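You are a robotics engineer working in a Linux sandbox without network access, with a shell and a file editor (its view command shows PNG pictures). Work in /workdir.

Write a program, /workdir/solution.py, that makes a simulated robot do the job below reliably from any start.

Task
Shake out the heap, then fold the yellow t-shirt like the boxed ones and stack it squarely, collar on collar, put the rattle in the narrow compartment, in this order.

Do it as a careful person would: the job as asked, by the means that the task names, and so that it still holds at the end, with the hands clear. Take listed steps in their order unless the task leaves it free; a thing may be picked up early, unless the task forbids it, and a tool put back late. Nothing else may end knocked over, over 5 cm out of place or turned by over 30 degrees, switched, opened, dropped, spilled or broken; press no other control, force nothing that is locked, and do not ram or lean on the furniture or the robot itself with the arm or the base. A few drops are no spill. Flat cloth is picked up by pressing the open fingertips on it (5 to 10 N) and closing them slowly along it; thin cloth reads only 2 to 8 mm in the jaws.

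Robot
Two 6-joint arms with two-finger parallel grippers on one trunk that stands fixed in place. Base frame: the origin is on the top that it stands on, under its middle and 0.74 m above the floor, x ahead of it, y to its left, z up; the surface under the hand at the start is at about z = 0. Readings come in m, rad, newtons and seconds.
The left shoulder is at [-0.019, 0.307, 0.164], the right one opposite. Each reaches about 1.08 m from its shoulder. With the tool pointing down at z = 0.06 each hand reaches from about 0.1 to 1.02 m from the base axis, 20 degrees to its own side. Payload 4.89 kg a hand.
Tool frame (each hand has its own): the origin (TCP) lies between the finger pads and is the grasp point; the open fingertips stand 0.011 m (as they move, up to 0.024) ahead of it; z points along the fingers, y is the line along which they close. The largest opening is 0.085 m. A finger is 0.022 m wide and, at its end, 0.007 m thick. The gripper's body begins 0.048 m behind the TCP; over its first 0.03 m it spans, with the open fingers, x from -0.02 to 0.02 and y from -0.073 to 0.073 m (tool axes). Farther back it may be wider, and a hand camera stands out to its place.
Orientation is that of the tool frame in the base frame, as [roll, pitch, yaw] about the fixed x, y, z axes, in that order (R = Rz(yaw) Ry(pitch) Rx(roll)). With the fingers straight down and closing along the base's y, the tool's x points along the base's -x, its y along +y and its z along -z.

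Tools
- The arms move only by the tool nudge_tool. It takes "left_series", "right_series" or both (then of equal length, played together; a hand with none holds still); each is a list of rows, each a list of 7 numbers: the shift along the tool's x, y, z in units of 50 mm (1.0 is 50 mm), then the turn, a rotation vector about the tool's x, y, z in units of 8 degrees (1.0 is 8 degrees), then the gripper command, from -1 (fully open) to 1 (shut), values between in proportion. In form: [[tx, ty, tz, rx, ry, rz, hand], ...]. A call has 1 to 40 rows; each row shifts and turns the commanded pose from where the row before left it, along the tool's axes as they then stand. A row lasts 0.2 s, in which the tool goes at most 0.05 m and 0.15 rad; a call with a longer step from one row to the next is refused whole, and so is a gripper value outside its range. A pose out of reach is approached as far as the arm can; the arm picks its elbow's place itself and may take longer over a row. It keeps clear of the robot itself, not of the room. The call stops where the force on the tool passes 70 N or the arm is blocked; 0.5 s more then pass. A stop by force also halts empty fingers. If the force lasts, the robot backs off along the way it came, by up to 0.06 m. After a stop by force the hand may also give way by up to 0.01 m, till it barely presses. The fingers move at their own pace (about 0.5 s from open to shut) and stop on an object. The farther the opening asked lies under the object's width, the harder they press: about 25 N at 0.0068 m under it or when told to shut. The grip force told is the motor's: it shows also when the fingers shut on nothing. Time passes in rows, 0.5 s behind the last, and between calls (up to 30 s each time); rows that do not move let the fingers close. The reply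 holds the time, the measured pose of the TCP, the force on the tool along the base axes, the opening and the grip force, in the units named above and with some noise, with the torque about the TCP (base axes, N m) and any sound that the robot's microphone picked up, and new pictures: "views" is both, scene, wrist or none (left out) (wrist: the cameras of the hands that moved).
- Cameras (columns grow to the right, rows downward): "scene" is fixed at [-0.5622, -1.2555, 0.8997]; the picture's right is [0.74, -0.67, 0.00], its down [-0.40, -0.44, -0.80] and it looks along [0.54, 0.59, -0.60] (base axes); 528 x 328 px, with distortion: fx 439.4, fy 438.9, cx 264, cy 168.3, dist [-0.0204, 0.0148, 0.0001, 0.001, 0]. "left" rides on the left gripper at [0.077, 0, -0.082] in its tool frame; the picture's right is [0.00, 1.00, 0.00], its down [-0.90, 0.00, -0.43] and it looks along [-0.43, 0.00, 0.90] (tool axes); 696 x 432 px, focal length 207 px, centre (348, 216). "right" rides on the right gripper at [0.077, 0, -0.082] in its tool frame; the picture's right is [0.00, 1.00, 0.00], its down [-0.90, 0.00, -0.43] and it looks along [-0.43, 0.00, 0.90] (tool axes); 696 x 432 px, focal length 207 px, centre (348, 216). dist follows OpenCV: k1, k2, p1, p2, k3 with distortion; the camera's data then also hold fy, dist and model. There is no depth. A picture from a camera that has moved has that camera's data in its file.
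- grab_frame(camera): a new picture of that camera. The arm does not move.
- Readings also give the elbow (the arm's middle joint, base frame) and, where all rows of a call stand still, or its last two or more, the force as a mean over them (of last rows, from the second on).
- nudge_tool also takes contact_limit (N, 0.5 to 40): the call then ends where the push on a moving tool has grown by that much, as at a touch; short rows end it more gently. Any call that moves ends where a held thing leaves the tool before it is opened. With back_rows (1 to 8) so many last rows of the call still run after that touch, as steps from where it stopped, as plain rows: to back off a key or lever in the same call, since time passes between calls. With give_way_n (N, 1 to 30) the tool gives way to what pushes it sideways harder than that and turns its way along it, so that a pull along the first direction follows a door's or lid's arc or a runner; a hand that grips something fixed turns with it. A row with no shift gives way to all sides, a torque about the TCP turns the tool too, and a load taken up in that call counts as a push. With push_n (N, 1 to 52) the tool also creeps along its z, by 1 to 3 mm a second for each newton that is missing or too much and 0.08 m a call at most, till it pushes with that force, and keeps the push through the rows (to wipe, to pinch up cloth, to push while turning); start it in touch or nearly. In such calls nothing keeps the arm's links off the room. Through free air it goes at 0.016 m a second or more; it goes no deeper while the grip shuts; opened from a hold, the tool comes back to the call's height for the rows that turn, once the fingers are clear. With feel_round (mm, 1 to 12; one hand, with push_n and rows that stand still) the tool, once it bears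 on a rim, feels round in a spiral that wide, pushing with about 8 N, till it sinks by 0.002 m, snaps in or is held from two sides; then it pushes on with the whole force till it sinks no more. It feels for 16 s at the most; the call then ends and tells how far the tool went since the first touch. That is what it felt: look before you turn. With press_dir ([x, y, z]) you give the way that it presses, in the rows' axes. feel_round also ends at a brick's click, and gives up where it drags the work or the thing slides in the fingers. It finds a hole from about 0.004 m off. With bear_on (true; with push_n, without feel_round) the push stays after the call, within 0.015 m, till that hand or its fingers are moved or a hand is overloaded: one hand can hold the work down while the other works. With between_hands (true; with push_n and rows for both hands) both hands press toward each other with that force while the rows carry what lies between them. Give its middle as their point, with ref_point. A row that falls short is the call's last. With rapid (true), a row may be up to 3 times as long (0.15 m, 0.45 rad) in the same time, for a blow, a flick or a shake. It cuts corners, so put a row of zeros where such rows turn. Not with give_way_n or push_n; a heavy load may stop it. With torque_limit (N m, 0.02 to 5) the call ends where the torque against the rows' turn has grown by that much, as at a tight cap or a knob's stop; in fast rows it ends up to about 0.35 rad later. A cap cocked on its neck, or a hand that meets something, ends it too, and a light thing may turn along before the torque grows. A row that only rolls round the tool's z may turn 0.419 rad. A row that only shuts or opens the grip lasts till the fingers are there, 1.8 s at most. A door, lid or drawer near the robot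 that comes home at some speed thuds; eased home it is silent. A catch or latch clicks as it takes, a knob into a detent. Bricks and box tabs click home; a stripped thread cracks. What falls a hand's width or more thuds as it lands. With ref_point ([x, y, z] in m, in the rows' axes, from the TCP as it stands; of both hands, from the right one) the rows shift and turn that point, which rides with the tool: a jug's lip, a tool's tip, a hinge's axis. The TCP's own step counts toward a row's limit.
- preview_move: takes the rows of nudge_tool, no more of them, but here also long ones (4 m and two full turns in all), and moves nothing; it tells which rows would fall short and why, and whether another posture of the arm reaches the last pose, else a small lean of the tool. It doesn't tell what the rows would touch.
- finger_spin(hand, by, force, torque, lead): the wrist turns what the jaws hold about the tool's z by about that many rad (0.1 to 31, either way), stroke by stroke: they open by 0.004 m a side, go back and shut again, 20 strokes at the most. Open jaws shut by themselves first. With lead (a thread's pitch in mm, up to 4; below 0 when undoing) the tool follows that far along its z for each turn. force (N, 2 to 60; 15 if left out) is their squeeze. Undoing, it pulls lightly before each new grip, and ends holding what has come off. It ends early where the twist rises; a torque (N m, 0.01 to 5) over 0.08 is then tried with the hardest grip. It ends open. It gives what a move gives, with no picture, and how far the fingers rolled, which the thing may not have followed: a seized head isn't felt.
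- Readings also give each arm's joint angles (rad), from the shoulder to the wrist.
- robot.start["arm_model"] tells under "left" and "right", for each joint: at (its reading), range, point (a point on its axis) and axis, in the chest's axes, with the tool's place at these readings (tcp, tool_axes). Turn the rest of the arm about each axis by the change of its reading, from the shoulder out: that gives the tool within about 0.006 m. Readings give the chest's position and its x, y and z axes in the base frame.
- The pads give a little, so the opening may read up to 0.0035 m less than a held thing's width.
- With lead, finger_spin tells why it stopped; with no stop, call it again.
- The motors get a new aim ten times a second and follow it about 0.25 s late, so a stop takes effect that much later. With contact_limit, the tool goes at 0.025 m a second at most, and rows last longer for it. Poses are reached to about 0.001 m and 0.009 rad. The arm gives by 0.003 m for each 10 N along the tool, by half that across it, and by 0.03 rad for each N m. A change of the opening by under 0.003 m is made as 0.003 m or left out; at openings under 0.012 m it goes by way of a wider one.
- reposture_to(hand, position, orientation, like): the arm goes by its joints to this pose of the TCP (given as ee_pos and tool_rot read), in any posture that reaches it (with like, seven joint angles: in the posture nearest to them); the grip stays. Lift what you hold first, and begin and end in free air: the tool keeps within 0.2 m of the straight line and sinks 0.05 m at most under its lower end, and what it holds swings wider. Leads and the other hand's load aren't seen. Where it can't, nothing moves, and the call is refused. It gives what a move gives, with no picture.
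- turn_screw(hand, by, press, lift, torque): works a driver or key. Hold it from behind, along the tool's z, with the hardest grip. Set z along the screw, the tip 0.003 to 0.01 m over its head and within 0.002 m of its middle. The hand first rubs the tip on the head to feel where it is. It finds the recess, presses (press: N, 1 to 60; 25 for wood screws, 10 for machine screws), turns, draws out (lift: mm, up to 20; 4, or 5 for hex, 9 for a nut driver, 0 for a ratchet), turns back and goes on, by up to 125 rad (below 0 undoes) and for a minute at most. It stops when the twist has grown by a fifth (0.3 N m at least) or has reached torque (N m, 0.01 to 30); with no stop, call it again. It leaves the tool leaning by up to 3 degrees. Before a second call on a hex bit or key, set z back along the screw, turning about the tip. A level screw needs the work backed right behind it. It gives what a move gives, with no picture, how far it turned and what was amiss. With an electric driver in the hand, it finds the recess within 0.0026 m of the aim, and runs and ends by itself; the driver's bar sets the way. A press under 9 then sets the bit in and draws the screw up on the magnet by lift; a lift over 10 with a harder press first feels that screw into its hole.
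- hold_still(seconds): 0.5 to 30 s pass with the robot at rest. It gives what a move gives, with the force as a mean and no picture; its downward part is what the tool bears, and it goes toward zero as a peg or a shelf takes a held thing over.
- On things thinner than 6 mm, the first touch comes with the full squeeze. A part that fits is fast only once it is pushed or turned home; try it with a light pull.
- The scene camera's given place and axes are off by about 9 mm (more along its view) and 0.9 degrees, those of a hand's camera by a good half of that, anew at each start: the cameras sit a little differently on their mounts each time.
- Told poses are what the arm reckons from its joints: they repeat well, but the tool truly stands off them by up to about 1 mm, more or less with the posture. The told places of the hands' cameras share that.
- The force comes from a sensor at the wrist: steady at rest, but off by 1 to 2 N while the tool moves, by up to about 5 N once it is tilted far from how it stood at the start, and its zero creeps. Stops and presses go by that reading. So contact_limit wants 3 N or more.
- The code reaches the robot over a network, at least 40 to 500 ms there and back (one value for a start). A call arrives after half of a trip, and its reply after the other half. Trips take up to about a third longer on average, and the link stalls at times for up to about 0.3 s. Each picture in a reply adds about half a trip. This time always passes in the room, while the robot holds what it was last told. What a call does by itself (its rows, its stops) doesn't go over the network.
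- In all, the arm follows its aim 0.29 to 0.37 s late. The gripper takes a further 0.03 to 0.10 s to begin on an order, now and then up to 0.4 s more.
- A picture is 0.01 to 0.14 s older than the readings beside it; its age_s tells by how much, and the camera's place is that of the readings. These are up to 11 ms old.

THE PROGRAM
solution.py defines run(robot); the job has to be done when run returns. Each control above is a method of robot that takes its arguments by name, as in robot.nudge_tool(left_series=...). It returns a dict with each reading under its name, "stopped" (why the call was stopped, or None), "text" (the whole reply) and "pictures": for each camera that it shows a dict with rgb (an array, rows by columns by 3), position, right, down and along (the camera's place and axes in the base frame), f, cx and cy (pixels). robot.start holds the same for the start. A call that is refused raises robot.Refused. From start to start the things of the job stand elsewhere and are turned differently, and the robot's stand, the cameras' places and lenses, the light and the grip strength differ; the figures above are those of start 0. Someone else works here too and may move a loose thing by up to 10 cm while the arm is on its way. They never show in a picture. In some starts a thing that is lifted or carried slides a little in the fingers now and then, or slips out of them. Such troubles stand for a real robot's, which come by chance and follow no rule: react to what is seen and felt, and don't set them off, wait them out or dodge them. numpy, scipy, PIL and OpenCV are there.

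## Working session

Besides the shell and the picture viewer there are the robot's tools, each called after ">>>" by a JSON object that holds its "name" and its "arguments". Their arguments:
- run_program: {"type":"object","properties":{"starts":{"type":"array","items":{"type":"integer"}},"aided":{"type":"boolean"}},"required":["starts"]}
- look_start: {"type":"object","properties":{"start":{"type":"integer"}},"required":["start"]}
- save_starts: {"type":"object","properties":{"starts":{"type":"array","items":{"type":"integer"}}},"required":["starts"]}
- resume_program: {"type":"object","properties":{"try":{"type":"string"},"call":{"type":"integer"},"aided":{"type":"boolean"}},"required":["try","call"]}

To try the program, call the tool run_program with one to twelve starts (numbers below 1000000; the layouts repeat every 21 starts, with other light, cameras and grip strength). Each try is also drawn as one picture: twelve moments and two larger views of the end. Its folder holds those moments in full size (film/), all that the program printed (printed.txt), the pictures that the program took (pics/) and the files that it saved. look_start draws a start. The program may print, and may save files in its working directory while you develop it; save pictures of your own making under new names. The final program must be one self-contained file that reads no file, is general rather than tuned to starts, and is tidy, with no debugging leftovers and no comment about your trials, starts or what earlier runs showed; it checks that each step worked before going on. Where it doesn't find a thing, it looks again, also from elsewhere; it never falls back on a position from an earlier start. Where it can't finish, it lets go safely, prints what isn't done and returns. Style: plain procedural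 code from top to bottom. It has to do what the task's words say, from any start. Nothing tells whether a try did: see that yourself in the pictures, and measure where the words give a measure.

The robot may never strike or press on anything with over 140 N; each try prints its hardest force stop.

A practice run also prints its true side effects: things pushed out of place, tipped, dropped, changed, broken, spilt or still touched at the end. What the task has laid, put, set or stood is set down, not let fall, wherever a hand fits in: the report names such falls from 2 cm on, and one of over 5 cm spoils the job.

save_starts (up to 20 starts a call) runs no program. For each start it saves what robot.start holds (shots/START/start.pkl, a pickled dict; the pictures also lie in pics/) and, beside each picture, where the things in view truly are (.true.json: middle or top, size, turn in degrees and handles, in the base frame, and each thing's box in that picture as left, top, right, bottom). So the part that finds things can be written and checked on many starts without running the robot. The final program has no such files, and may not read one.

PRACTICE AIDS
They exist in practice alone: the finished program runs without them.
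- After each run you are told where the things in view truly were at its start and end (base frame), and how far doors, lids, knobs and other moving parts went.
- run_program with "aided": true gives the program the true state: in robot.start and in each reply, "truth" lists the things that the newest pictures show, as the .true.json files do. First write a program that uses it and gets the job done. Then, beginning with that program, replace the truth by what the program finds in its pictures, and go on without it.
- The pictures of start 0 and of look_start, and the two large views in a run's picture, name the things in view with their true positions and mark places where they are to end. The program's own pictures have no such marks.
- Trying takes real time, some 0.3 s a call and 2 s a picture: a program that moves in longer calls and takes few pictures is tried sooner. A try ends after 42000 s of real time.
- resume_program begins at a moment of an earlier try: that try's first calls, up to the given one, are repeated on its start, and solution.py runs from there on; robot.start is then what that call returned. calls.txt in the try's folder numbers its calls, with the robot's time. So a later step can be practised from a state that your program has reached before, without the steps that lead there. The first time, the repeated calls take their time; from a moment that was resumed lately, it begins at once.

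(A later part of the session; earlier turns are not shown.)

View /workdir/v/a.png

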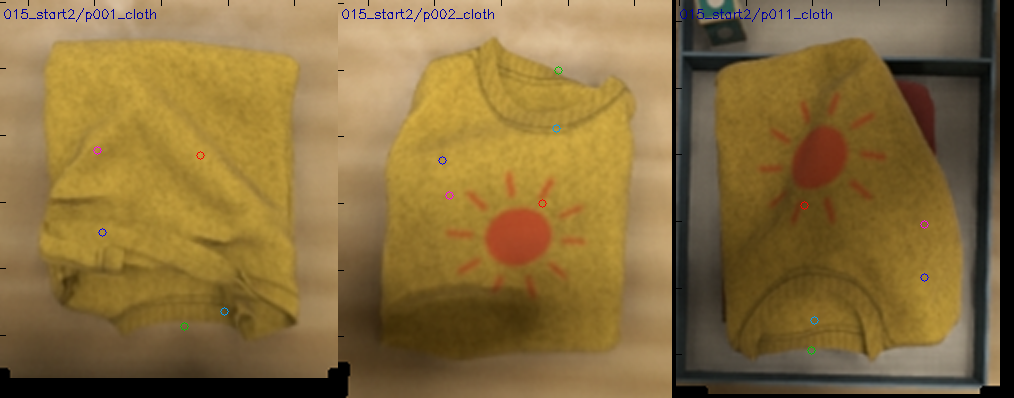

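View /workdir/v/b.png

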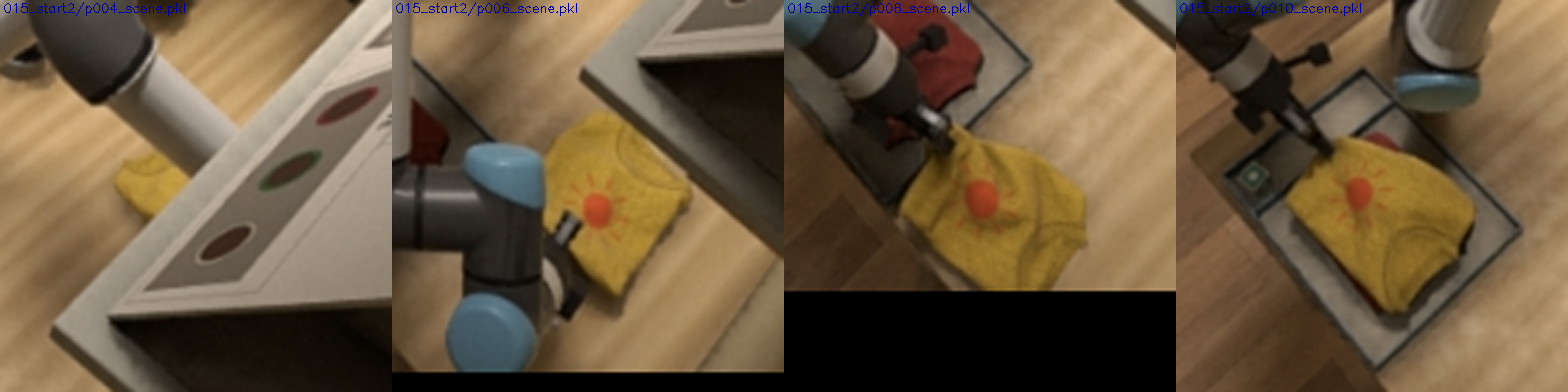

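View /workdir/v/c.png

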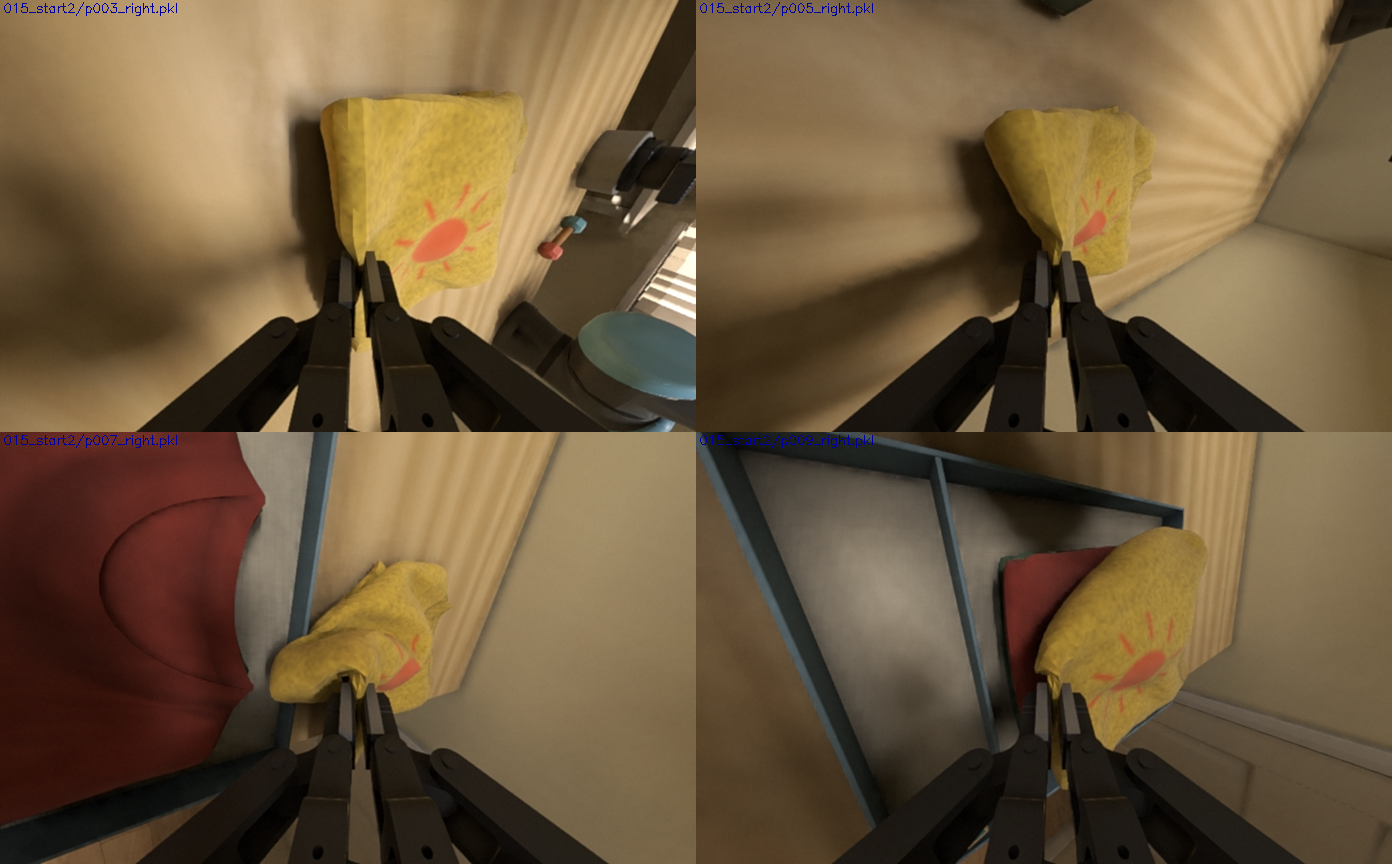

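```bash
cd /workdir; cat dev/e5.py; cat dev/dry.py; cat dev/off.py; cat dev/show.py; for s in 0 1 2 3 4 5; do echo == $s; grep -v " move " runs/008_start$s/log.txt | cut -c1-170; done
```

```text
_move = move
def move(path, **o):
    r = _move(path, **o)
    if o.get("rapid") and D.get("watch"): peek("scene")
    return r
def run(robot):
    global SHOULDER, PICK, DRAG_YAW, FOLD_TILTS
    begin(Spy(robot)); v = start_no(); print("start", v)
    SH = [(0.125, 0, 0.04), (0.125, 90, 0.035), (0.11, 0, 0.04), (0.125, 0, 0.04), (0.125, 90, 0.035), (0.11, 0, 0.04)][v]
    SH2 = [(0.17, 0, 0.04), (0.125, 0, 0.04), (0.125, 45, 0.04), (0.15, -25, 0.04), (0.17, 90, 0.035), (0.17, 0, 0.04)][v]
    PICK = [(0, 0.05), (35, 0.055)][v % 2]
    if v >= 3: DRAG_YAW = 160
    try:
        pictures = look_from(OVER_SIDES); S["wall"] = find_wall(pictures[0]) - 0.003; print("wall", S["wall"])
        pile = see_pile()
        cloth = see_cloth(look_at(find_cloth(pictures)["inside"].mean(0)))
        shake_by_one_end(cloth)
        cloth = see_cloth()
        shake_by_far_ends(cloth)
        D["watch"] = 1
        for k in range(3):
            cloth = see_cloth(); shirt = read_shirt(cloth); print("  ", shows(shirt))
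            s = shirt["shows"]
            if k and min(min(s[n]) for n in ("collar", "shoulder", "hem")) > 0.5 and not shirt["front_up"] and (k == 2 or min(s["sleeve"]) > 0.7): break
            if k == 2: return
            if shirt["score"] < 0.85: shake_by_far_ends(cloth); continue
            SHOULDER = (SH, SH2)[k]
            shake_by_shoulders(cloth, shirt)
        for side in (1, -1):
            fold_side(cloth, shirt, side, pile["width"] / 2 + 0.002)
            cloth = see_cloth(); shirt = follow_shirt(cloth, shirt)
        fold_hem(cloth, shirt, pile["length"] + 0.006)
        cloth = see_cloth(look_at(on_shirt(shirt, 0.115, 0.0)), 0.012); pack = rectangle(cloth, shirt["axis"]); print("pack", pack)
        stack(pack, pile)
        c = on_shirt(pile, 0.115, 0.0)
        see_cloth(look_from({"right": at(c + (0.09, 0), 0.22, 0, (-20, 0), WIDE)}), 0.06)
        peek("scene")
    except Exception:
        print(traceback.format_exc())
# kinematics-only dry run of the steps on drawn shirts
exec(open('/workdir/dev/off.py').read())
class Dry(Rb):
    def __init__(s, st):
        Rb.__init__(s, st); s.r=dict(s.start); s.t=0; s.rows=0
    def nudge_tool(s, views='none', rapid=False, **kw):
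        r=dict(s.r)
        for h in HANDS:
            rows=kw.get(h+'_series')
            if not rows: continue
            assert len(rows)<=40
            p=np.array(r[h+'_ee_pos']); R=Rotation.from_euler('xyz',r[h+'_tool_rot']).as_matrix(); q=np.array(r[h+'_joint angles'])
            for w in rows:
                w=np.array(w); k=3 if rapid else 1
                assert np.linalg.norm(w[:3])<=k+1e-6 and np.linalg.norm(w[3:6])*np.radians(8)<=0.15*k+1e-6 and abs(w[6])<=1,w
                p=p+R@w[:3]*0.05; R=R@turn(w[3:6]*np.radians(8)); S['tool'][h]=(p,R); q2=angles_for(h,q,measured_pose(h)); assert q2 is not None,('reach',h,p); q=q2
            r[h+'_ee_pos']=list(p); r[h+'_tool_rot']=list(Rotation.from_matrix(R).as_euler('xyz')); r[h+'_joint angles']=list(q); r[h+'_width']=max(0.004,(1-w[6])/2*0.085); n=len(rows)
            r[h+'_force']=[0,0,8 if p[2]<0.04 else 0]
        s.t+=0.2*n+0.9; s.r=r; r['stopped']=None; return r
def drawn(poly):
    area=(-0.1,-1.0,0.75,0.56); m=np.zeros((567,1040),np.uint8)
    cv2.fillPoly(m,[np.int32(((np.array(poly)-area[:2])/PIXEL)[:,::-1])],1); c=shape_of(m>0,area); c['print']=[]; c['whole']=True; return c
def drawn_shirt(o,a):
    sh={'origin':np.array(o,float),'axis':along(a),'front_up':False}; return drawn(on_shirt(sh,*pattern()[0].T)),sh
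_fc=first_clear
def first_clear(plans):
    t0=time.time(); p=_fc(plans); print('   room %.3f cpu %.1f'%(p['room'],time.time()-t0),{h:v[:6] for h,v in p['spots'].items()},p.get('lean',''),p.get('way_to_lay',''), {h:v[-1][:6] for h,v in row_poses(p['path']).items()} if 0 else ''); return p
def tryit(name,f,*a):
    t=S['robot'].t; print(name)
    try: f(*a); print('   sim %.0f'%(S['robot'].t-t))
    except Trouble as e: print('   TROUBLE',e)
def why(path):
    rows, angles = row_poses(path), dict(S["angles"]); balls = {hand: arm_balls(hand, angles[hand]) for hand in HANDS}; least=(1,'')
    for i in range(len(next(iter(rows.values())))):
        for hand in rows:
            q=angles[hand]; angles[hand] = angles_for(hand, q, rows[hand][i])
            if angles[hand] is None: return 'reach %s %s from %s'%(hand,rows[hand][i],q)
            b=balls[hand] = arm_balls(hand, angles[hand]); g=[room_gap(x[None]) for x in b]; k=np.argmin(g)
            least=min(least,(g[k],'room %s ball %d %s at %s'%(hand,k,b[k],rows[hand][i])))
            least=min(least,(gap_between(b[:6],b[-6:])-0.01,'self %s at %s'%(hand,rows[hand][i])))
        l, r = balls["left"][:, None], balls["right"][None]
        d=np.linalg.norm(l[..., :3] - r[..., :3], axis=2) - l[..., 3] - r[..., 3]-0.01
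        least=min(least,(d.min(),'arms %s at %s'%(np.unravel_index(d.argmin(),d.shape),[rows[h][i][:6] for h in rows])))
    return '%.3f %s'%least
_cl=clearance; VERB=[0]
def clearance(path):
    c=_cl(path)
    if VERB[0]>0 and c<0.012: VERB[0]-=1; print('     ',why(path))
    return c
def layout(st):
    th=[t for f in glob.glob(f'/workdir/shots/{st}/pics/*.true.json') for t in json.load(open(f))['things']]
    n=[t for t in th if 'narrow' in t['name']]; r=[t for t in th if t['name']=='rattle']
    if not n: return None,r
    a=wrap(n[0]['yaw']+90,180); pc=np.array(n[0]['top'][:2])+0.173*along(a)
    return {'origin':pc+along(a)*0.115,'axis':-along(a),'length':0.229,'width':0.189,'top':0.046,'c':pc,'a':a,'comp':np.array(n[0]['top'][:2])},r
# offline helpers: load the source parts and feed them saved pictures
import sys, pickle, glob, time, json, os
from PIL import Image
for f in sorted(glob.glob('/workdir/src/[a-y]_*.py')): exec(compile(open(f).read(), f, 'exec'))
np.set_printoptions(precision=3, suppress=True, linewidth=200)
class Rb:
    class Refused(Exception): pass
    def __init__(s, st): s.start=pickle.load(open(f'/workdir/shots/{st%21 if st%21<20 else 0}/start.pkl','rb'))
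    def grab_frame(s, camera): return {'pictures':{camera:s.pic}}
def feed(pic, hand='right'):
    A=np.array([[0,1,0],[-0.9026,0,-0.4305],[-0.4305,0,0.9026]]); B=np.array([pic['right'],pic['down'],pic['along']])
    R=B.T@A; S['tool'][hand]=(pic['position']-R@[0.077,0,-0.082],R); S['robot'].pic=pic
    return take_picture(hand)
def old(f, hand='right'): return feed(pickle.load(open(f,'rb'))['pic'],hand)
def rgb_top(pics, area, z=0.005):
    return np.dstack([blend(pics,[p['rgb'][...,k] for p in pics],area,z)[0] for k in range(3)]).clip(0,255).astype(np.uint8).copy()
def dots(im, area, pts, c, r=0):
    for q in np.atleast_2d(pts): cv2.circle(im,(int(round((q[1]-area[1])/PIXEL)),int(round((q[0]-area[0])/PIXEL))),r,c,1)
def sheet(out, ims, cols, sc=1):
    h=max(i.shape[0] for i in ims); w=max(i.shape[1] for i in ims)
    ims=[np.pad(i,((0,h-i.shape[0]),(0,w-i.shape[1]),(0,0))) for i in ims]
    while len(ims)%cols: ims.append(ims[0]*0)
    im=np.vstack([np.hstack(ims[i:i+cols]) for i in range(0,len(ims),cols)])
    if sc!=1: im=cv2.resize(im,None,fx=sc,fy=sc,interpolation=cv2.INTER_AREA if sc<1 else cv2.INTER_CUBIC)
    Image.fromarray(im).save(out)
def label(im,t,y=12): cv2.putText(im,t,(3,y),0,0.42,(0,0,160))
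def shows(sh): return ' '.join('%s %.1f/%.1f'%(k[:3],*sh['shows'][k]) for k in ('collar','shoulder','sleeve','cuff','side','hem'))
# show.py out cols scale files... : views from above with outline, pattern and truth
exec(open('/workdir/dev/off.py').read())
out,cols,sc=sys.argv[1],int(sys.argv[2]),float(sys.argv[3]); ims=[]
for f in sys.argv[4:]:
    d=pickle.load(open(f,'rb')); S['wall']=d['wall']
    if 'pic' in d: im=d['pic']['rgb'].copy(); label(im,f[5:]); ims.append(im); continue
    P=d['pictures']; z=d.get('z',0.045); c=find_cloth(P,z) if 'z' in d else None
    area=(0.14,-0.36,0.74,0.30)
    if c is None or c['inside'][:,1].mean()<-0.45 or c['size']<0.05 and os.environ.get('Z'):
        m=c['inside'].mean(0) if c is not None else np.array([0.22,-0.72]); area=(m[0]-0.2,m[1]-0.22,m[0]+0.2,m[1]+0.22)
    im=rgb_top(P,area,z); t=''
    if c is not None and not os.environ.get('RAW'):
        sh=read_shirt(c); t='%.2f %s a=%.3f'%(sh['score'],'F' if sh['front_up'] else '',c['size'])
        if sh['score']>0.8: dots(im,area,on_shirt(sh,*pattern()[0].T)[::2],(0,0,255))
        dots(im,area,c['outline'][::2],(255,0,0))
    for th in d.get('truth') or []:
        if th['name'].startswith('yellow'):
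            for q,col in zip(th['own_corners']+[th['neck']],[(0,0,255),(0,160,255),(255,0,0),(255,0,255),(0,200,0)]): dots(im,area,q[:2],col,3)
    if im.shape[0]<300: im=cv2.resize(im,None,fx=1.5,fy=1.5,interpolation=cv2.INTER_CUBIC)
    label(im,f[5:-4]+' '+t); ims.append(im)
sheet(out,ims,cols,sc)
== 0
start 0
wall 0.742
  p001 pile {'origin': array([ 0.326, -0.779]), 'axis': array([-1.   , -0.025]), 'length': np.float64(0.21376403694631646), 'width': np.float64(0.17438753491072145), 'top
  p002 cloth size 0.0313 whole True print 0 {'centre': [0.573, -0.659, 0.028], 'corners': [[0.473, -0.593, 0.013], [0.571, -0.771, 0.011], [0.695, -0.693, 0.007], [0.565,
  p003 cloth size 0.0297 whole True print 0 {'centre': [0.573, -0.659, 0.028], 'corners': [[0.473, -0.593, 0.013], [0.571, -0.771, 0.011], [0.695, -0.693, 0.007], [0.565,
  plan room 0.035 cpu 0.0 {'right': array([  0.496,  -0.596,  -0.003, -39.747,   0.   ,   0.   ,   0.045])}  
  p004 cloth size 0.0558 whole True print 0 {'centre': [0.389, -0.089, 0.012], 'corners': [[0.256, -0.023, 0.019], [0.425, -0.299, 0.026], [0.512, -0.188, 0.016], [0.316,
  plan room 0.022 cpu 0.0 {'left': array([  0.318,   0.086,  -0.003, -73.077,   0.   ,   0.   ,   0.045]), 'right': array([ 0.44 , -0.278, -0.003, 86.569,  0.   ,  0.   ,
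  p005 cloth size 0.0887 whole True print 0 {'centre': [0.382, -0.076, 0.007], 'corners': [[0.286, -0.261, 0.015], [0.511, -0.289, 0.002], [0.584, 0.03, 0.008], [0.292, 0
   score 0.63 front False col 0.0/0.0 sho 0.0/0.0 sle 0.0/0.1 cuf 0.0/0.7 sid 0.7/0.8 hem 1.0/1.0
  plan room 0.027 cpu 0.0 {'left': array([  0.308,   0.163,  -0.003, -68.144,   0.   ,   0.   ,   0.045]), 'right': array([  0.502,  -0.266,  -0.003, 118.275,   0.   ,   
  peek p006 {'centre': [0.302, -0.035, 0.249], 'corners': [[0.311, 0.241, 0.334], [0.311, -0.319, 0.327], [0.311, -0.319, 0.327], [0.316, 0.239, 0.328]], 'top_z': 0.346, 
  p007 cloth size 0.0656 whole True print 50 {'centre': [0.374, -0.052, 0.009], 'corners': [[0.275, 0.088, 0.018], [0.307, -0.325, 0.007], [0.572, -0.102, 0.006], [0.326,
   score 0.70 front True col 0.6/0.3 sho 0.0/1.0 sle 0.0/1.0 cuf 0.0/1.0 sid 0.0/0.1 hem 0.0/0.0
  plan room 0.026 cpu 0.0 {'left': array([   0.323,    0.159,   -0.003, -109.255,    0.   ,    0.   ,    0.045]), 'right': array([ 0.312, -0.3  , -0.003, 66.849,  0.   , 
  peek p008 {'centre': [0.31, -0.033, 0.243], 'corners': [[0.319, 0.239, 0.33], [0.301, -0.313, 0.327], [0.301, -0.313, 0.327], [0.324, 0.235, 0.336]], 'top_z': 0.347, 'o
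  p009 cloth size 0.0854 whole True print 0 {'centre': [0.39, -0.028, 0.006], 'corners': [[0.293, 0.229, 0.022], [0.304, -0.302, 0.009], [0.588, -0.137, 0.003], [0.446, 0
   score 1.25 front False col 1.0/1.0 sho 1.0/1.0 sle 0.4/0.8 cuf 0.0/0.8 sid 0.0/0.8 hem 0.0/0.0
== 1
start 1
wall 0.6849999999999999
  p001 pile {'origin': array([ 0.285, -0.724]), 'axis': array([-0.99 ,  0.144]), 'length': np.float64(0.2147469295473303), 'width': np.float64(0.17360620758609646), 'top'
  p002 cloth size 0.0310 whole True print 0 {'centre': [0.552, -0.71, 0.028], 'corners': [[0.485, -0.61, 0.013], [0.507, -0.813, 0.011], [0.651, -0.788, 0.007], [0.583, -
  p003 cloth size 0.0300 whole True print 0 {'centre': [0.552, -0.71, 0.028], 'corners': [[0.485, -0.61, 0.013], [0.507, -0.813, 0.011], [0.651, -0.788, 0.007], [0.583, -
  plan room 0.016 cpu 0.5 {'right': array([ 0.496, -0.767, -0.003, 34.208,  0.   ,  0.   ,  0.045])}  
  p004 cloth size 0.0454 whole True print 447 {'centre': [0.428, -0.116, 0.019], 'corners': [[0.318, 0.021, 0.012], [0.424, -0.304, 0.035], [0.485, -0.293, 0.015], [0.469
  plan room 0.014 cpu 0.0 {'left': array([  0.397,   0.044,  -0.003, -80.244,   0.   ,   0.   ,   0.045]), 'right': array([  0.463,  -0.293,  -0.003, 104.529,   0.   ,   
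  p005 cloth size 0.0643 whole True print 22 {'centre': [0.366, -0.044, 0.008], 'corners': [[0.285, -0.267, 0.015], [0.425, -0.239, 0.002], [0.438, 0.123, 0.01], [0.3, 0.
   score 0.70 front False col 0.7/0.8 sho 0.0/0.2 sle 0.0/1.0 cuf 0.0/0.8 sid 0.0/0.2 hem 0.0/0.2
  plan room 0.018 cpu 0.0 {'left': array([  0.306,   0.153,  -0.003, -51.648,   0.   ,   0.   ,   0.045]), 'right': array([ 0.309, -0.248, -0.003, 63.406,  0.   ,  0.   ,
  peek p006 {'centre': [0.328, -0.033, 0.265], 'corners': [[0.292, 0.18, 0.342], [0.297, -0.262, 0.314], [0.337, -0.235, 0.314], [0.336, 0.158, 0.271]], 'top_z': 0.355, '
  p007 cloth size 0.0656 whole True print 10 {'centre': [0.378, -0.035, 0.008], 'corners': [[0.292, 0.181, 0.016], [0.281, -0.26, 0.017], [0.433, -0.235, 0.002], [0.491, 
   score 0.56 front False col 1.0/0.6 sho 0.0/1.0 sle 0.0/0.2 cuf 0.0/0.0 sid 0.0/0.1 hem 0.2/0.0
  plan room 0.022 cpu 0.0 {'left': array([  0.312,   0.151,  -0.003, -44.726,   0.   ,   0.   ,   0.045]), 'right': array([ 0.298, -0.24 , -0.003, 49.908,  0.   ,  0.   ,
  peek p008 {'centre': [0.338, -0.024, 0.271], 'corners': [[0.287, 0.169, 0.335], [0.297, -0.253, 0.331], [0.343, -0.236, 0.311], [0.344, 0.167, 0.289]], 'top_z': 0.362, 
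  p009 cloth size 0.0667 whole True print 9 {'centre': [0.38, -0.025, 0.008], 'corners': [[0.281, 0.179, 0.021], [0.274, -0.248, 0.011], [0.441, -0.225, 0.002], [0.481, 0
   score 0.64 front False col 0.8/0.9 sho 0.0/0.1 sle 0.0/0.5 cuf 0.0/0.4 sid 0.0/0.7 hem 0.0/0.1
== 2
start 2
wall 0.7404999999999999
  p001 pile {'origin': array([ 0.346, -0.688]), 'axis': array([-1.   ,  0.012]), 'length': np.float64(0.21331228365713015), 'width': np.float64(0.17520664929884222), 'top
  p002 cloth size 0.0305 whole True print 0 {'centre': [0.553, -0.654, 0.028], 'corners': [[0.462, -0.575, 0.013], [0.537, -0.765, 0.011], [0.67, -0.703, 0.007], [0.558, 
  p003 cloth size 0.0297 whole True print 0 {'centre': [0.553, -0.654, 0.028], 'corners': [[0.462, -0.575, 0.013], [0.537, -0.765, 0.011], [0.67, -0.703, 0.007], [0.558, 
  plan room 0.035 cpu 0.0 {'right': array([  0.484,  -0.579,  -0.003, 131.606,   0.   ,   0.   ,   0.045])}  
  p004 cloth size 0.0558 whole True print 0 {'centre': [0.368, -0.078, 0.013], 'corners': [[0.319, 0.109, 0.005], [0.375, -0.278, 0.012], [0.435, -0.28, 0.016], [0.388, 0
  plan room 0.022 cpu 0.0 {'left': array([   0.379,    0.119,   -0.003, -104.542,    0.   ,    0.   ,    0.045]), 'right': array([  0.413,  -0.266,  -0.003, 119.263,   0.
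  p005 cloth size 0.0865 whole True print 0 {'centre': [0.394, -0.073, 0.006], 'corners': [[0.3, 0.18, 0.005], [0.305, -0.269, 0.031], [0.491, -0.235, 0.002], [0.575, 0.0
   score 1.25 front False col 1.0/1.0 sho 1.0/0.9 sle 1.0/0.0 cuf 1.0/0.0 sid 0.8/0.0 hem 0.0/0.0
  plan room 0.026 cpu 0.1 {'left': array([  0.542,  -0.072,  -0.003, -37.178,   0.   ,   0.   ,   0.04 ]), 'right': array([  0.407,  -0.246,  -0.003, -37.178,   0.   ,   
  peek p006 {'centre': [0.292, -0.041, 0.261], 'corners': [[0.258, -0.178, 0.316], [0.319, -0.181, 0.288], [0.316, 0.116, 0.274], [0.246, 0.095, 0.04]], 'top_z': 0.421, '
  p007 cloth size 0.1229 whole True print 0 {'centre': [0.484, -0.048, 0.005], 'corners': [[0.249, 0.106, 0.005], [0.269, -0.192, 0.003], [0.602, -0.254, 0.016], [0.635, 
   score 1.17 front False col 1.0/1.0 sho 0.9/0.7 sle 0.0/0.7 cuf 0.0/0.0 sid 0.7/0.5 hem 1.0/0.7
  plan room 0.035 cpu 1.1 {'left': array([ 0.613,  0.085, -0.003, 46.902,  0.   ,  0.   ,  0.04 ]), 'right': array([  0.619,  -0.164,  -0.003, -43.098,   0.   ,   0.   , 
  peek p008 {'centre': [0.292, -0.037, 0.283], 'corners': [[0.233, 0.106, 0.07], [0.301, -0.221, 0.348], [0.328, -0.213, 0.363], [0.322, 0.112, 0.402]], 'top_z': 0.42, 'o
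  p009 cloth size 0.1260 whole True print 0 {'centre': [0.505, -0.043, 0.004], 'corners': [[0.275, 0.117, 0.013], [0.289, -0.197, 0.003], [0.619, -0.261, 0.008], [0.662, 
   score 1.31 front False col 1.0/0.9 sho 1.0/1.0 sle 0.1/0.6 cuf 0.0/0.1 sid 0.9/1.0 hem 0.4/0.6
== 3
start 3
wall 0.739
  p001 pile {'origin': array([ 0.336, -0.764]), 'axis': array([-0.952,  0.306]), 'length': np.float64(0.21345054186838264), 'width': np.float64(0.1728460367695357), 'top'
  p002 cloth size 0.0272 whole False print 0 {'centre': [0.579, -0.75, 0.028], 'corners': [[0.466, -0.709, 0.013], [0.603, -0.86, 0.011], [0.705, -0.755, 0.007], [0.548, 
  p003 cloth size 0.0289 whole True print 0 {'centre': [0.579, -0.75, 0.028], 'corners': [[0.466, -0.709, 0.013], [0.603, -0.86, 0.011], [0.705, -0.755, 0.007], [0.548, -
  plan room 0.035 cpu 0.0 {'right': array([  0.49 ,  -0.707,  -0.003, -24.476,   0.   ,   0.   ,   0.045])}  
  p004 cloth size 0.0496 whole True print 0 {'centre': [0.371, -0.071, 0.015], 'corners': [[0.256, 0.051, 0.009], [0.383, -0.269, 0.009], [0.434, -0.286, 0.022], [0.36, 0
  plan room 0.022 cpu 0.0 {'left': array([  0.356,   0.123,  -0.003, -93.855,   0.   ,   0.   ,   0.045]), 'right': array([  0.418,  -0.264,  -0.003, 119.896,   0.   ,   
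  p005 cloth size 0.0357 whole True print 0 {'centre': [0.456, -0.227, 0.019], 'corners': [[0.293, -0.26, 0.037], [0.553, -0.33, 0.009], [0.584, -0.233, 0.01], [0.339, -0
   score 0.56 front False col 0.1/0.8 sho 0.0/1.0 sle 0.0/0.9 cuf 0.0/0.4 sid 0.0/0.0 hem 0.0/0.0
  plan room 0.027 cpu 0.4 {'left': array([ 0.303, -0.239, -0.003,  8.716,  0.   ,  0.   ,  0.045]), 'right': array([ 0.57 , -0.246, -0.003,  2.915,  0.   ,  0.   ,  0.045
  peek p006 {'centre': [0.317, -0.031, 0.214], 'corners': [[0.29, 0.148, 0.166], [0.31, -0.222, 0.308], [0.339, -0.224, 0.185], [0.312, 0.143, 0.17]], 'top_z': 0.361, 'ow
  p007 cloth size 0.1009 whole True print 814 {'centre': [0.366, -0.036, 0.008], 'corners': [[0.207, 0.109, 0.02], [0.241, -0.212, 0.011], [0.591, -0.097, 0.009], [0.512,
   score 0.79 front True col 1.0/1.0 sho 0.8/0.8 sle 0.4/0.0 cuf 0.0/0.2 sid 0.2/0.0 hem 0.0/0.0
Traceback (most recent call last):
  File "solution.py", line 993, in run
    if shirt["score"] < 0.85: shake_by_far_ends(cloth); continue
                              ~~~~~~~~~~~~~~~~~^^^^^^^
  File "solution.py", line 792, in shake_by_far_ends
    shake_by_two(grips, 0.31, 0.54, lambda swing: -1)
    ~~~~~~~~~~~~^^^^^^^^^^^^^^^^^^^^^^^^^^^^^^^^^^^^^
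  File "solution.py", line 779, in shake_by_two
    plan = first_clear(plans())
  File "solution.py", line 961, in first_clear
    t0 = time.process_time(); p = _first_clear(plans); print("  plan room %.3f cpu %.1f" % (p["room"], time.process_time() - t0), {h: v[:7] for h, v in p["spots"].items()
                                  ~~~~~~~~~~~~^^^^^^^
  File "solution.py", line 657, in first_clear
    raise Trouble("no clear way to take hold of the cloth")
<run_path>.Trouble: no clear way to take hold of the cloth

== 4
start 4
wall 0.7434999999999999
  p001 pile {'origin': array([ 0.321, -0.782]), 'axis': array([-0.986,  0.167]), 'length': np.float64(0.21258765370909538), 'width': np.float64(0.1730816648296527), 'top'
  p002 cloth size 0.0306 whole True print 0 {'centre': [0.559, -0.668, 0.028], 'corners': [[0.482, -0.577, 0.013], [0.526, -0.775, 0.011], [0.666, -0.735, 0.007], [0.58, 
  p003 cloth size 0.0294 whole True print 0 {'centre': [0.559, -0.668, 0.028], 'corners': [[0.482, -0.577, 0.013], [0.526, -0.775, 0.011], [0.666, -0.735, 0.007], [0.58, 
  plan room 0.035 cpu 0.0 {'right': array([  0.504,  -0.586,  -0.003, 124.048,   0.   ,   0.   ,   0.045])}  
  p004 cloth size 0.0510 whole True print 0 {'centre': [0.384, -0.095, 0.014], 'corners': [[0.25, -0.036, 0.009], [0.427, -0.293, 0.028], [0.504, -0.191, 0.017], [0.313, 
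  plan room 0.022 cpu 0.0 {'left': array([  0.31 ,   0.074,  -0.003, -74.88 ,   0.   ,   0.   ,   0.045]), 'right': array([ 0.438, -0.271, -0.003, 90.804,  0.   ,  0.   ,
  p005 cloth size 0.0490 whole True print 0 {'centre': [0.342, -0.046, 0.013], 'corners': [[0.294, 0.172, 0.017], [0.275, -0.264, 0.017], [0.405, -0.213, 0.011], [0.419, 
   score 0.88 front False col 0.8/0.7 sho 0.5/1.0 sle 0.9/0.3 cuf 0.1/0.3 sid 0.0/0.0 hem 0.0/0.0
  plan room 0.028 cpu 0.0 {'left': array([  0.394,   0.071,  -0.003, -84.122,   0.   ,   0.   ,   0.035]), 'right': array([ 0.395, -0.18 , -0.003, 95.878,  0.   ,  0.   ,
  peek p006 {'centre': [0.308, -0.014, 0.311], 'corners': [[0.296, 0.161, 0.298], [0.267, -0.225, 0.321], [0.297, -0.228, 0.29], [0.342, 0.15, 0.29]], 'top_z': 0.425, 'ow
  p007 cloth size 0.0872 whole True print 0 {'centre': [0.548, -0.015, 0.01], 'corners': [[0.325, -0.008, 0.013], [0.547, -0.257, 0.002], [0.683, 0.018, 0.002], [0.544, 0
   score 0.80 front False col 0.9/0.5 sho 0.9/0.9 sle 0.5/0.5 cuf 0.0/0.2 sid 0.1/0.0 hem 0.0/0.0
  plan room 0.022 cpu 0.0 {'left': array([  0.545,   0.155,  -0.003, -89.57 ,   0.   ,   0.   ,   0.045]), 'right': array([ 0.557, -0.235, -0.003, 76.654,  0.   ,  0.   ,
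  peek p008 {'centre': [0.308, -0.004, 0.281], 'corners': [[0.306, 0.224, 0.324], [0.305, -0.29, 0.336], [0.305, -0.29, 0.336], [0.317, 0.221, 0.324]], 'top_z': 0.352, 'o
  p009 cloth size 0.0565 whole True print 0 {'centre': [0.347, 0.0, 0.011], 'corners': [[0.293, 0.216, 0.006], [0.3, -0.275, 0.012], [0.312, -0.273, 0.012], [0.416, 0.142
   score 0.57 front False col 0.8/0.6 sho 0.8/0.8 sle 0.0/0.0 cuf 0.0/0.0 sid 0.5/0.0 hem 0.0/0.0
== 5
start 5
wall 0.7404999999999999
  p001 pile {'origin': array([ 0.35 , -0.662]), 'axis': array([-0.996, -0.092]), 'length': np.float64(0.2096585857048942), 'width': np.float64(0.1723418764737501), 'top':
  p002 cloth size 0.0292 whole True print 0 {'centre': [0.52, -0.647, 0.028], 'corners': [[0.425, -0.574, 0.013], [0.51, -0.759, 0.011], [0.639, -0.69, 0.007], [0.519, -0
  p003 cloth size 0.0289 whole True print 0 {'centre': [0.52, -0.647, 0.028], 'corners': [[0.425, -0.574, 0.013], [0.51, -0.759, 0.011], [0.639, -0.69, 0.007], [0.519, -0
  plan room 0.035 cpu 0.0 {'right': array([  0.447,  -0.576,  -0.003, -44.661,   0.   ,   0.   ,   0.045])}  
  p004 cloth size 0.0576 whole True print 85 {'centre': [0.353, -0.066, 0.014], 'corners': [[0.275, 0.103, 0.011], [0.399, -0.273, 0.014], [0.429, -0.287, 0.016], [0.382,
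  plan room 0.022 cpu 0.0 {'left': array([   0.374,    0.125,   -0.003, -109.115,    0.   ,    0.   ,    0.045]), 'right': array([  0.415,  -0.263,  -0.003, 113.756,   0.
  p005 cloth size 0.0854 whole True print 0 {'centre': [0.385, -0.061, 0.007], 'corners': [[0.29, -0.267, 0.008], [0.472, -0.231, 0.002], [0.569, 0.07, 0.005], [0.301, 0.
   score 1.15 front False col 0.9/1.0 sho 1.0/0.6 sle 1.0/0.0 cuf 1.0/0.0 sid 0.7/0.0 hem 0.0/0.0
  plan room 0.026 cpu 0.0 {'left': array([  0.532,  -0.077,  -0.003, -40.351,   0.   ,   0.   ,   0.04 ]), 'right': array([  0.38 ,  -0.236,  -0.003, -40.351,   0.   ,   
  peek p006 {'centre': [0.287, -0.046, 0.263], 'corners': [[0.234, -0.169, 0.064], [0.327, -0.179, 0.327], [0.328, 0.083, 0.273], [0.274, 0.116, 0.27]], 'top_z': 0.427, '
  p007 cloth size 0.1221 whole True print 0 {'centre': [0.485, -0.041, 0.006], 'corners': [[0.252, 0.107, 0.015], [0.279, -0.203, 0.002], [0.662, -0.142, 0.018], [0.604, 
   score 1.03 front False col 1.0/0.8 sho 0.9/0.8 sle 0.1/0.0 cuf 0.0/0.0 sid 0.7/0.9 hem 0.9/0.1
  plan room 0.030 cpu 0.1 {'left': array([ 0.513,  0.13 , -0.003,  2.434,  0.   ,  0.   ,  0.04 ]), 'right': array([ 0.576, -0.207, -0.003,  2.434,  0.   ,  0.   ,  0.04 
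  peek p008 {'centre': [0.304, -0.012, 0.287], 'corners': [[0.268, -0.224, 0.322], [0.311, -0.226, 0.392], [0.369, 0.165, 0.352], [0.284, 0.157, 0.406]], 'top_z': 0.415, 
  p009 cloth size 0.0977 whole True print 0 {'centre': [0.53, -0.016, 0.01], 'corners': [[0.313, -0.139, 0.007], [0.622, -0.231, 0.011], [0.678, 0.124, 0.015], [0.374, 0.
   score 0.62 front False col 0.0/0.0 sho 0.0/0.0 sle 0.0/0.0 cuf 0.2/0.2 sid 0.9/0.9 hem 1.0/1.0
```

```bash
cd /workdir; python dev/show.py v/a.png 5 0.72 runs/008_start0/p00{4,5,7,9}_cloth.pkl runs/008_start3/p007_cloth.pkl runs/008_start2/p00{4,5,7,9}_cloth.pkl runs/008_start4/p007_cloth.pkl runs/008_start5/p00{4,5,7,9}_cloth.pkl runs/008_start1/p007_cloth.pkl; ls runs/009* runs/010* runs/011*; cut -c1-200 runs/009*/log.txt runs/010*/log.txt | grep -v " move "
```

```text
runs/009_start2:
calls.txt
film
film.png
log.txt
printed.txt
solution.py

runs/010_start5:
calls.txt
film
film.png
log.txt
printed.txt
solution.py

runs/011_start2:
calls.txt
film
film.png
log.txt
p001_cloth.pkl
p002_scene.pkl
p003_scene.pkl
p004_cloth.pkl
p005_left.pkl
p006_right.pkl
p007_cloth.pkl
p008_left.pkl
p009_right.pkl
p010_cloth.pkl
pics
printed.txt
solution.py
begin 1798666415.74692 /workdir/runs/009_start2 True ['arm_model', 'chest axes', 'chest position', "left joints allow a turn about the tool's z of", 'left_ee_pos', 'left_elbow', 'left_finger_force', '
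end 1798666420.8884275
begin 1798666470.5683596 /workdir/runs/010_start5 True ['arm_model', 'chest axes', 'chest position', "left joints allow a turn about the tool's z of", 'left_ee_pos', 'left_elbow', 'left_finger_force',
end 1798666478.271829
```

View /workdir/v/a.png

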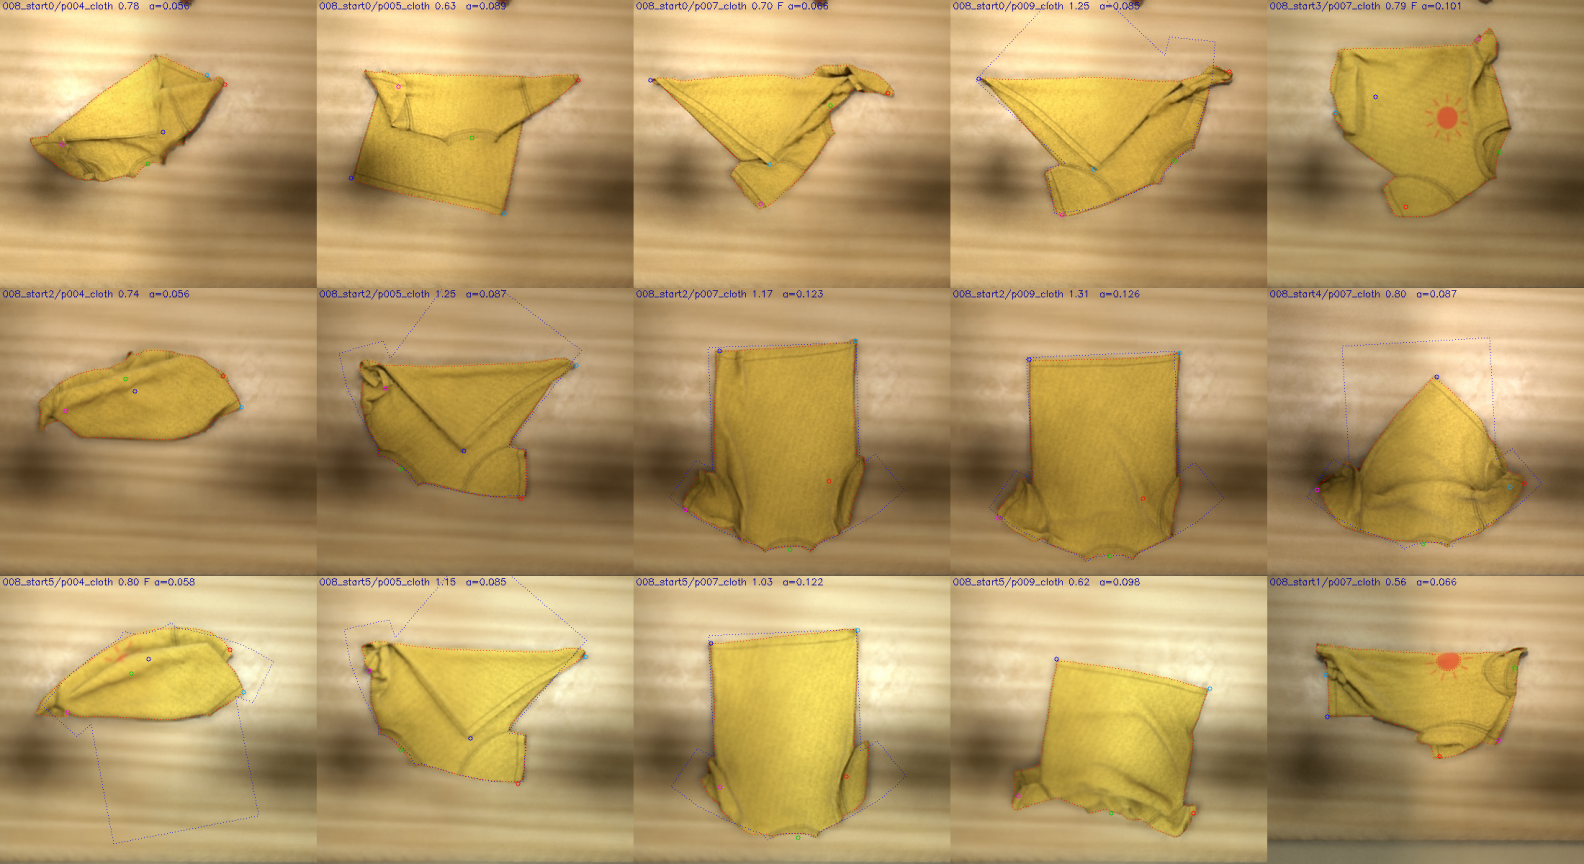

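```bash
cd /workdir; cut -c1-460 runs/011_start2/log.txt | head -30; python dev/big.py v/a.png 3 1.6 runs/011_start2/p00{2,3,4}*.pkl runs/011_start2/p00{1,7}*.pkl runs/011_start2/p010*.pkl
```

```text
  1 move  3 rows t=55.8 dt=1.3 real 2 l [0.43  0.1   0.314] w=0.0848 F=[-0.4, -0.3, 0.4] r [ 0.43  -0.18   0.314] w=0.0853 F=[-0.1, -0.3, 0.0] 
  p001 cloth size 0.0865 whole True print 0 {'centre': [0.394, -0.073, 0.006], 'corners': [[0.3, 0.18, 0.005], [0.305, -0.269, 0.031], [0.491, -0.235, 0.002], [0.575, 0.075, 0.006]], 'top_z': 0.042, 'own_corners': [[0.479, -0.054, 0.016], [0.3, 0.18, 0.005], [0.578, 0.064, 0.006], [0.349, -0.217, 0.015]], 'lies_open': 0.59, 'neck': [0.516, -0.186, 0.002]}
   score 1.24 front False col 1.0/1.0 sho 1.0/0.9 sle 1.0/0.0 cuf 1.0/0.0 sid 0.8/0.0 hem 0.0/0.0
  plan room 0.033 cpu 0.0 {'left': array([   0.548,   -0.045,   -0.003, -127.201,    0.   ,    0.   ,    0.035]), 'right': array([ 0.376, -0.254, -0.003, 52.799,  0.   ,  0.   ,  0.035])} -22 1.0
  4 move 12 rows t=60.3 dt=4.5 real 26 l [ 0.548 -0.047  0.025] w=0.0352 F=[-0.4, -0.4, 8.7] r [ 0.376 -0.254  0.026] w=0.0352 F=[-1.8, -1.7, 9.5] 
  5 move 17 rows t=64.4 dt=4.1 real 76 l [0.309 0.099 0.423] w=0.0032 F=[0.8, -0.7, -0.5] r [ 0.31  -0.176  0.423] w=0.0036 F=[-0.2, -0.4, -0.3] 
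  peek p002 {'centre': [0.303, -0.034, 0.267], 'corners': [[0.289, 0.186, 0.339], [0.285, -0.218, 0.308], [0.32, -0.199, 0.336], [0.315, 0.18, 0.325]], 'top_z': 0.419, 'own_corners': [[0.286, -0.178, 0.059], [0.275, 0.117, 0.042], [0.29, 0.184, 0.351], [0.276, -0.156, 0.356]], 'lies_open': 0.18, 'neck': [0.36, -0.032, 0.374]}
  7 move  9 rows t=67.0 dt=2.6 real 40 l [0.311 0.097 0.423] w=0.0032 F=[-0.3, -0.5, -0.3] r [ 0.31  -0.176  0.425] w=0.0036 F=[-0.4, 0.5, -0.1] 
  peek p003 {'centre': [0.308, -0.036, 0.267], 'corners': [[0.293, 0.183, 0.338], [0.289, -0.217, 0.308], [0.326, -0.197, 0.331], [0.32, 0.176, 0.326]], 'top_z': 0.42, 'own_corners': [[0.291, -0.181, 0.06], [0.279, 0.112, 0.042], [0.293, 0.181, 0.35], [0.277, -0.157, 0.357]], 'lies_open': 0.17, 'neck': [0.358, -0.033, 0.367]}
  9 move 23 rows t=72.3 dt=5.3 real 74 l [0.635 0.097 0.155] w=0.0448 F=[-0.3, -0.1, -0.5] r [ 0.635 -0.176  0.153] w=0.0456 F=[-0.1, -0.2, -0.9] 
 10 move  8 rows t=74.6 dt=2.3 real 5 l [0.429 0.099 0.314] w=0.0853 F=[0.8, -0.1, -0.3] r [ 0.43  -0.18   0.314] w=0.0853 F=[0.1, -0.4, -0.1] 
  p004 cloth size 0.1270 whole True print 0 {'centre': [0.498, -0.039, 0.004], 'corners': [[0.266, 0.114, 0.01], [0.29, -0.193, 0.002], [0.631, -0.199, 0.015], [0.612, 0.157, 0.009]], 'top_z': 0.028, 'own_corners': [[0.29, -0.193, 0.002], [0.266, 0.114, 0.01], [0.567, 0.175, 0.008], [0.567, -0.158, 0.02]], 'lies_open': 0.88, 'neck': [0.689, -0.035, 0.002]}
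   score 1.31 front False col 0.9/1.0 sho 1.0/1.0 sle 0.7/0.2 cuf 0.3/0.0 sid 1.0/0.9 hem 0.3/0.0
  plan room 0.015 cpu 0.0 {'left': array([ 0.3  , -0.173, -0.003, -0.513,  0.   , -0.   ,  0.03 ]), 'right': array([ 0.55 , -0.199, -0.003, -0.513, -0.   ,  0.   ,  0.04 ])}  
 13 move 18 rows t=80.2 dt=5.6 real 29 l [ 0.302 -0.174  0.025] w=0.0304 F=[-1.4, 0.6, 11.3] r [ 0.551 -0.198  0.026] w=0.0404 F=[-1.3, 0.7, 10.4] 
 14 move  7 rows t=82.2 dt=2.0 real 46 l [ 0.302 -0.14   0.051] w=0.0027 F=[0.4, -0.3, -0.3] r [ 0.55  -0.152  0.063] w=0.0064 F=[0.1, -0.4, -0.5] 
  peek p006 {'centre': [0.499, -0.034, 0.009], 'corners': [[0.266, 0.113, 0.011], [0.291, -0.16, 0.002], [0.653, -0.166, 0.021], [0.622, 0.149, 0.009]], 'top_z': 0.058, 'own_corners': [[0.287, -0.153, 0.022], [0.266, 0.113, 0.011], [0.567, 0.175, 0.008], [0.563, -0.136, 0.022]], 'lies_open': 0.8, 'neck': [0.691, -0.034, 0.002]}
 17 move  9 rows t=84.9 dt=2.7 real 40 l [ 0.302 -0.057  0.151] w=0.0296 F=[0.3, -0.5, -0.1] r [ 0.553 -0.042  0.15 ] w=0.0296 F=[-0.6, 0.2, -0.4] 
 18 move 15 rows t=88.6 dt=3.7 real 7 l [0.43  0.1   0.314] w=0.0853 F=[-0.1, -0.1, -0.5] r [ 0.429 -0.179  0.314] w=0.0853 F=[0.1, 0.0, -0.4] 
  p007 cloth size 0.1038 whole True print 0 {'centre': [0.499, -0.022, 0.007], 'corners': [[0.266, 0.113, 0.011], [0.289, -0.141, 0.003], [0.677, -0.131, 0.008], [0.622, 0.149, 0.009]], 'top_z': 0.046, 'own_corners': [[0.29, -0.094, 0.013], [0.266, 0.113, 0.011], [0.567, 0.175, 0.008], [0.563, -0.099, 0.005]], 'lies_open': 0.72, 'neck': [0.692, -0.034, 0.002]}
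  plan room 0.035 cpu 0.0 {'left': array([ 0.562,  0.147, -0.003, -0.1  , -0.   ,  0.   ,  0.04 ]), 'right': array([ 0.29 ,  0.091, -0.003, -0.1  ,  0.   , -0.   ,  0.03 ])}  
 21 move 18 rows t=94.0 dt=5.4 real 28 l [0.563 0.147 0.025] w=0.0413 F=[-1.3, 0.9, 8.9] r [0.29  0.091 0.025] w=0.0300 F=[-0.7, -0.7, 10.4] 
 22 move  9 rows t=96.5 dt=2.5 real 45 l [0.562 0.083 0.083] w=0.0048 F=[0.0, -0.8, -0.5] r [0.289 0.057 0.053] w=0.0027 F=[-0.2, 0.2, -0.5] 
  peek p009 {'centre': [0.497, -0.028, 0.014], 'corners': [[0.269, 0.07, 0.033], [0.288, -0.141, 0.002], [0.677, -0.131, 0.009], [0.653, 0.095, 0.022]], 'top_z': 0.09, 'own_corners': [[0.288, -0.095, 0.013], [0.269, 0.07, 0.033], [0.568, 0.098, 0.049], [0.562, -0.098, 0.005]], 'lies_open': 0.62, 'neck': [0.692, -0.033, 0.002]}
 25 move 12 rows t=99.8 dt=3.3 real 58 l [ 0.562 -0.079  0.151] w=0.0296 F=[-0.2, -1.1, -0.7] r [ 0.29  -0.028  0.151] w=0.0300 F=[0.4, -0.1, -0.1] 
 26 move 15 rows t=103.4 dt=3.6 real 16 l [0.429 0.1   0.313] w=0.0853 F=[0.5, -0.5, 0.6] r [ 0.431 -0.18   0.313] w=0.0848 F=[-0.4, -0.3, -0.7] 
  p010 cloth size 0.0725 whole True print 0 {'centre': [0.496, -0.05, 0.009], 'corners': [[0.268, 0.045, 0.01], [0.288, -0.141, 0.002], [0.677, -0.131, 0.009], [0.687, 0.035, 0.005]], 'top_z': 0.046, 'own_corners': [[0.288, -0.095, 0.013], [0.264, 0.003, 0.027], [0.564, -0.02, 0.017], [0.562, -0.098, 0.005]], 'lies_open': 0.51, 'neck': [0.692, -0.033, 0.002]}
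Traceback (most recent call last):
  File "solution.py", line 993, in run
    fold_hem(cloth, shirt, 0.228)
```

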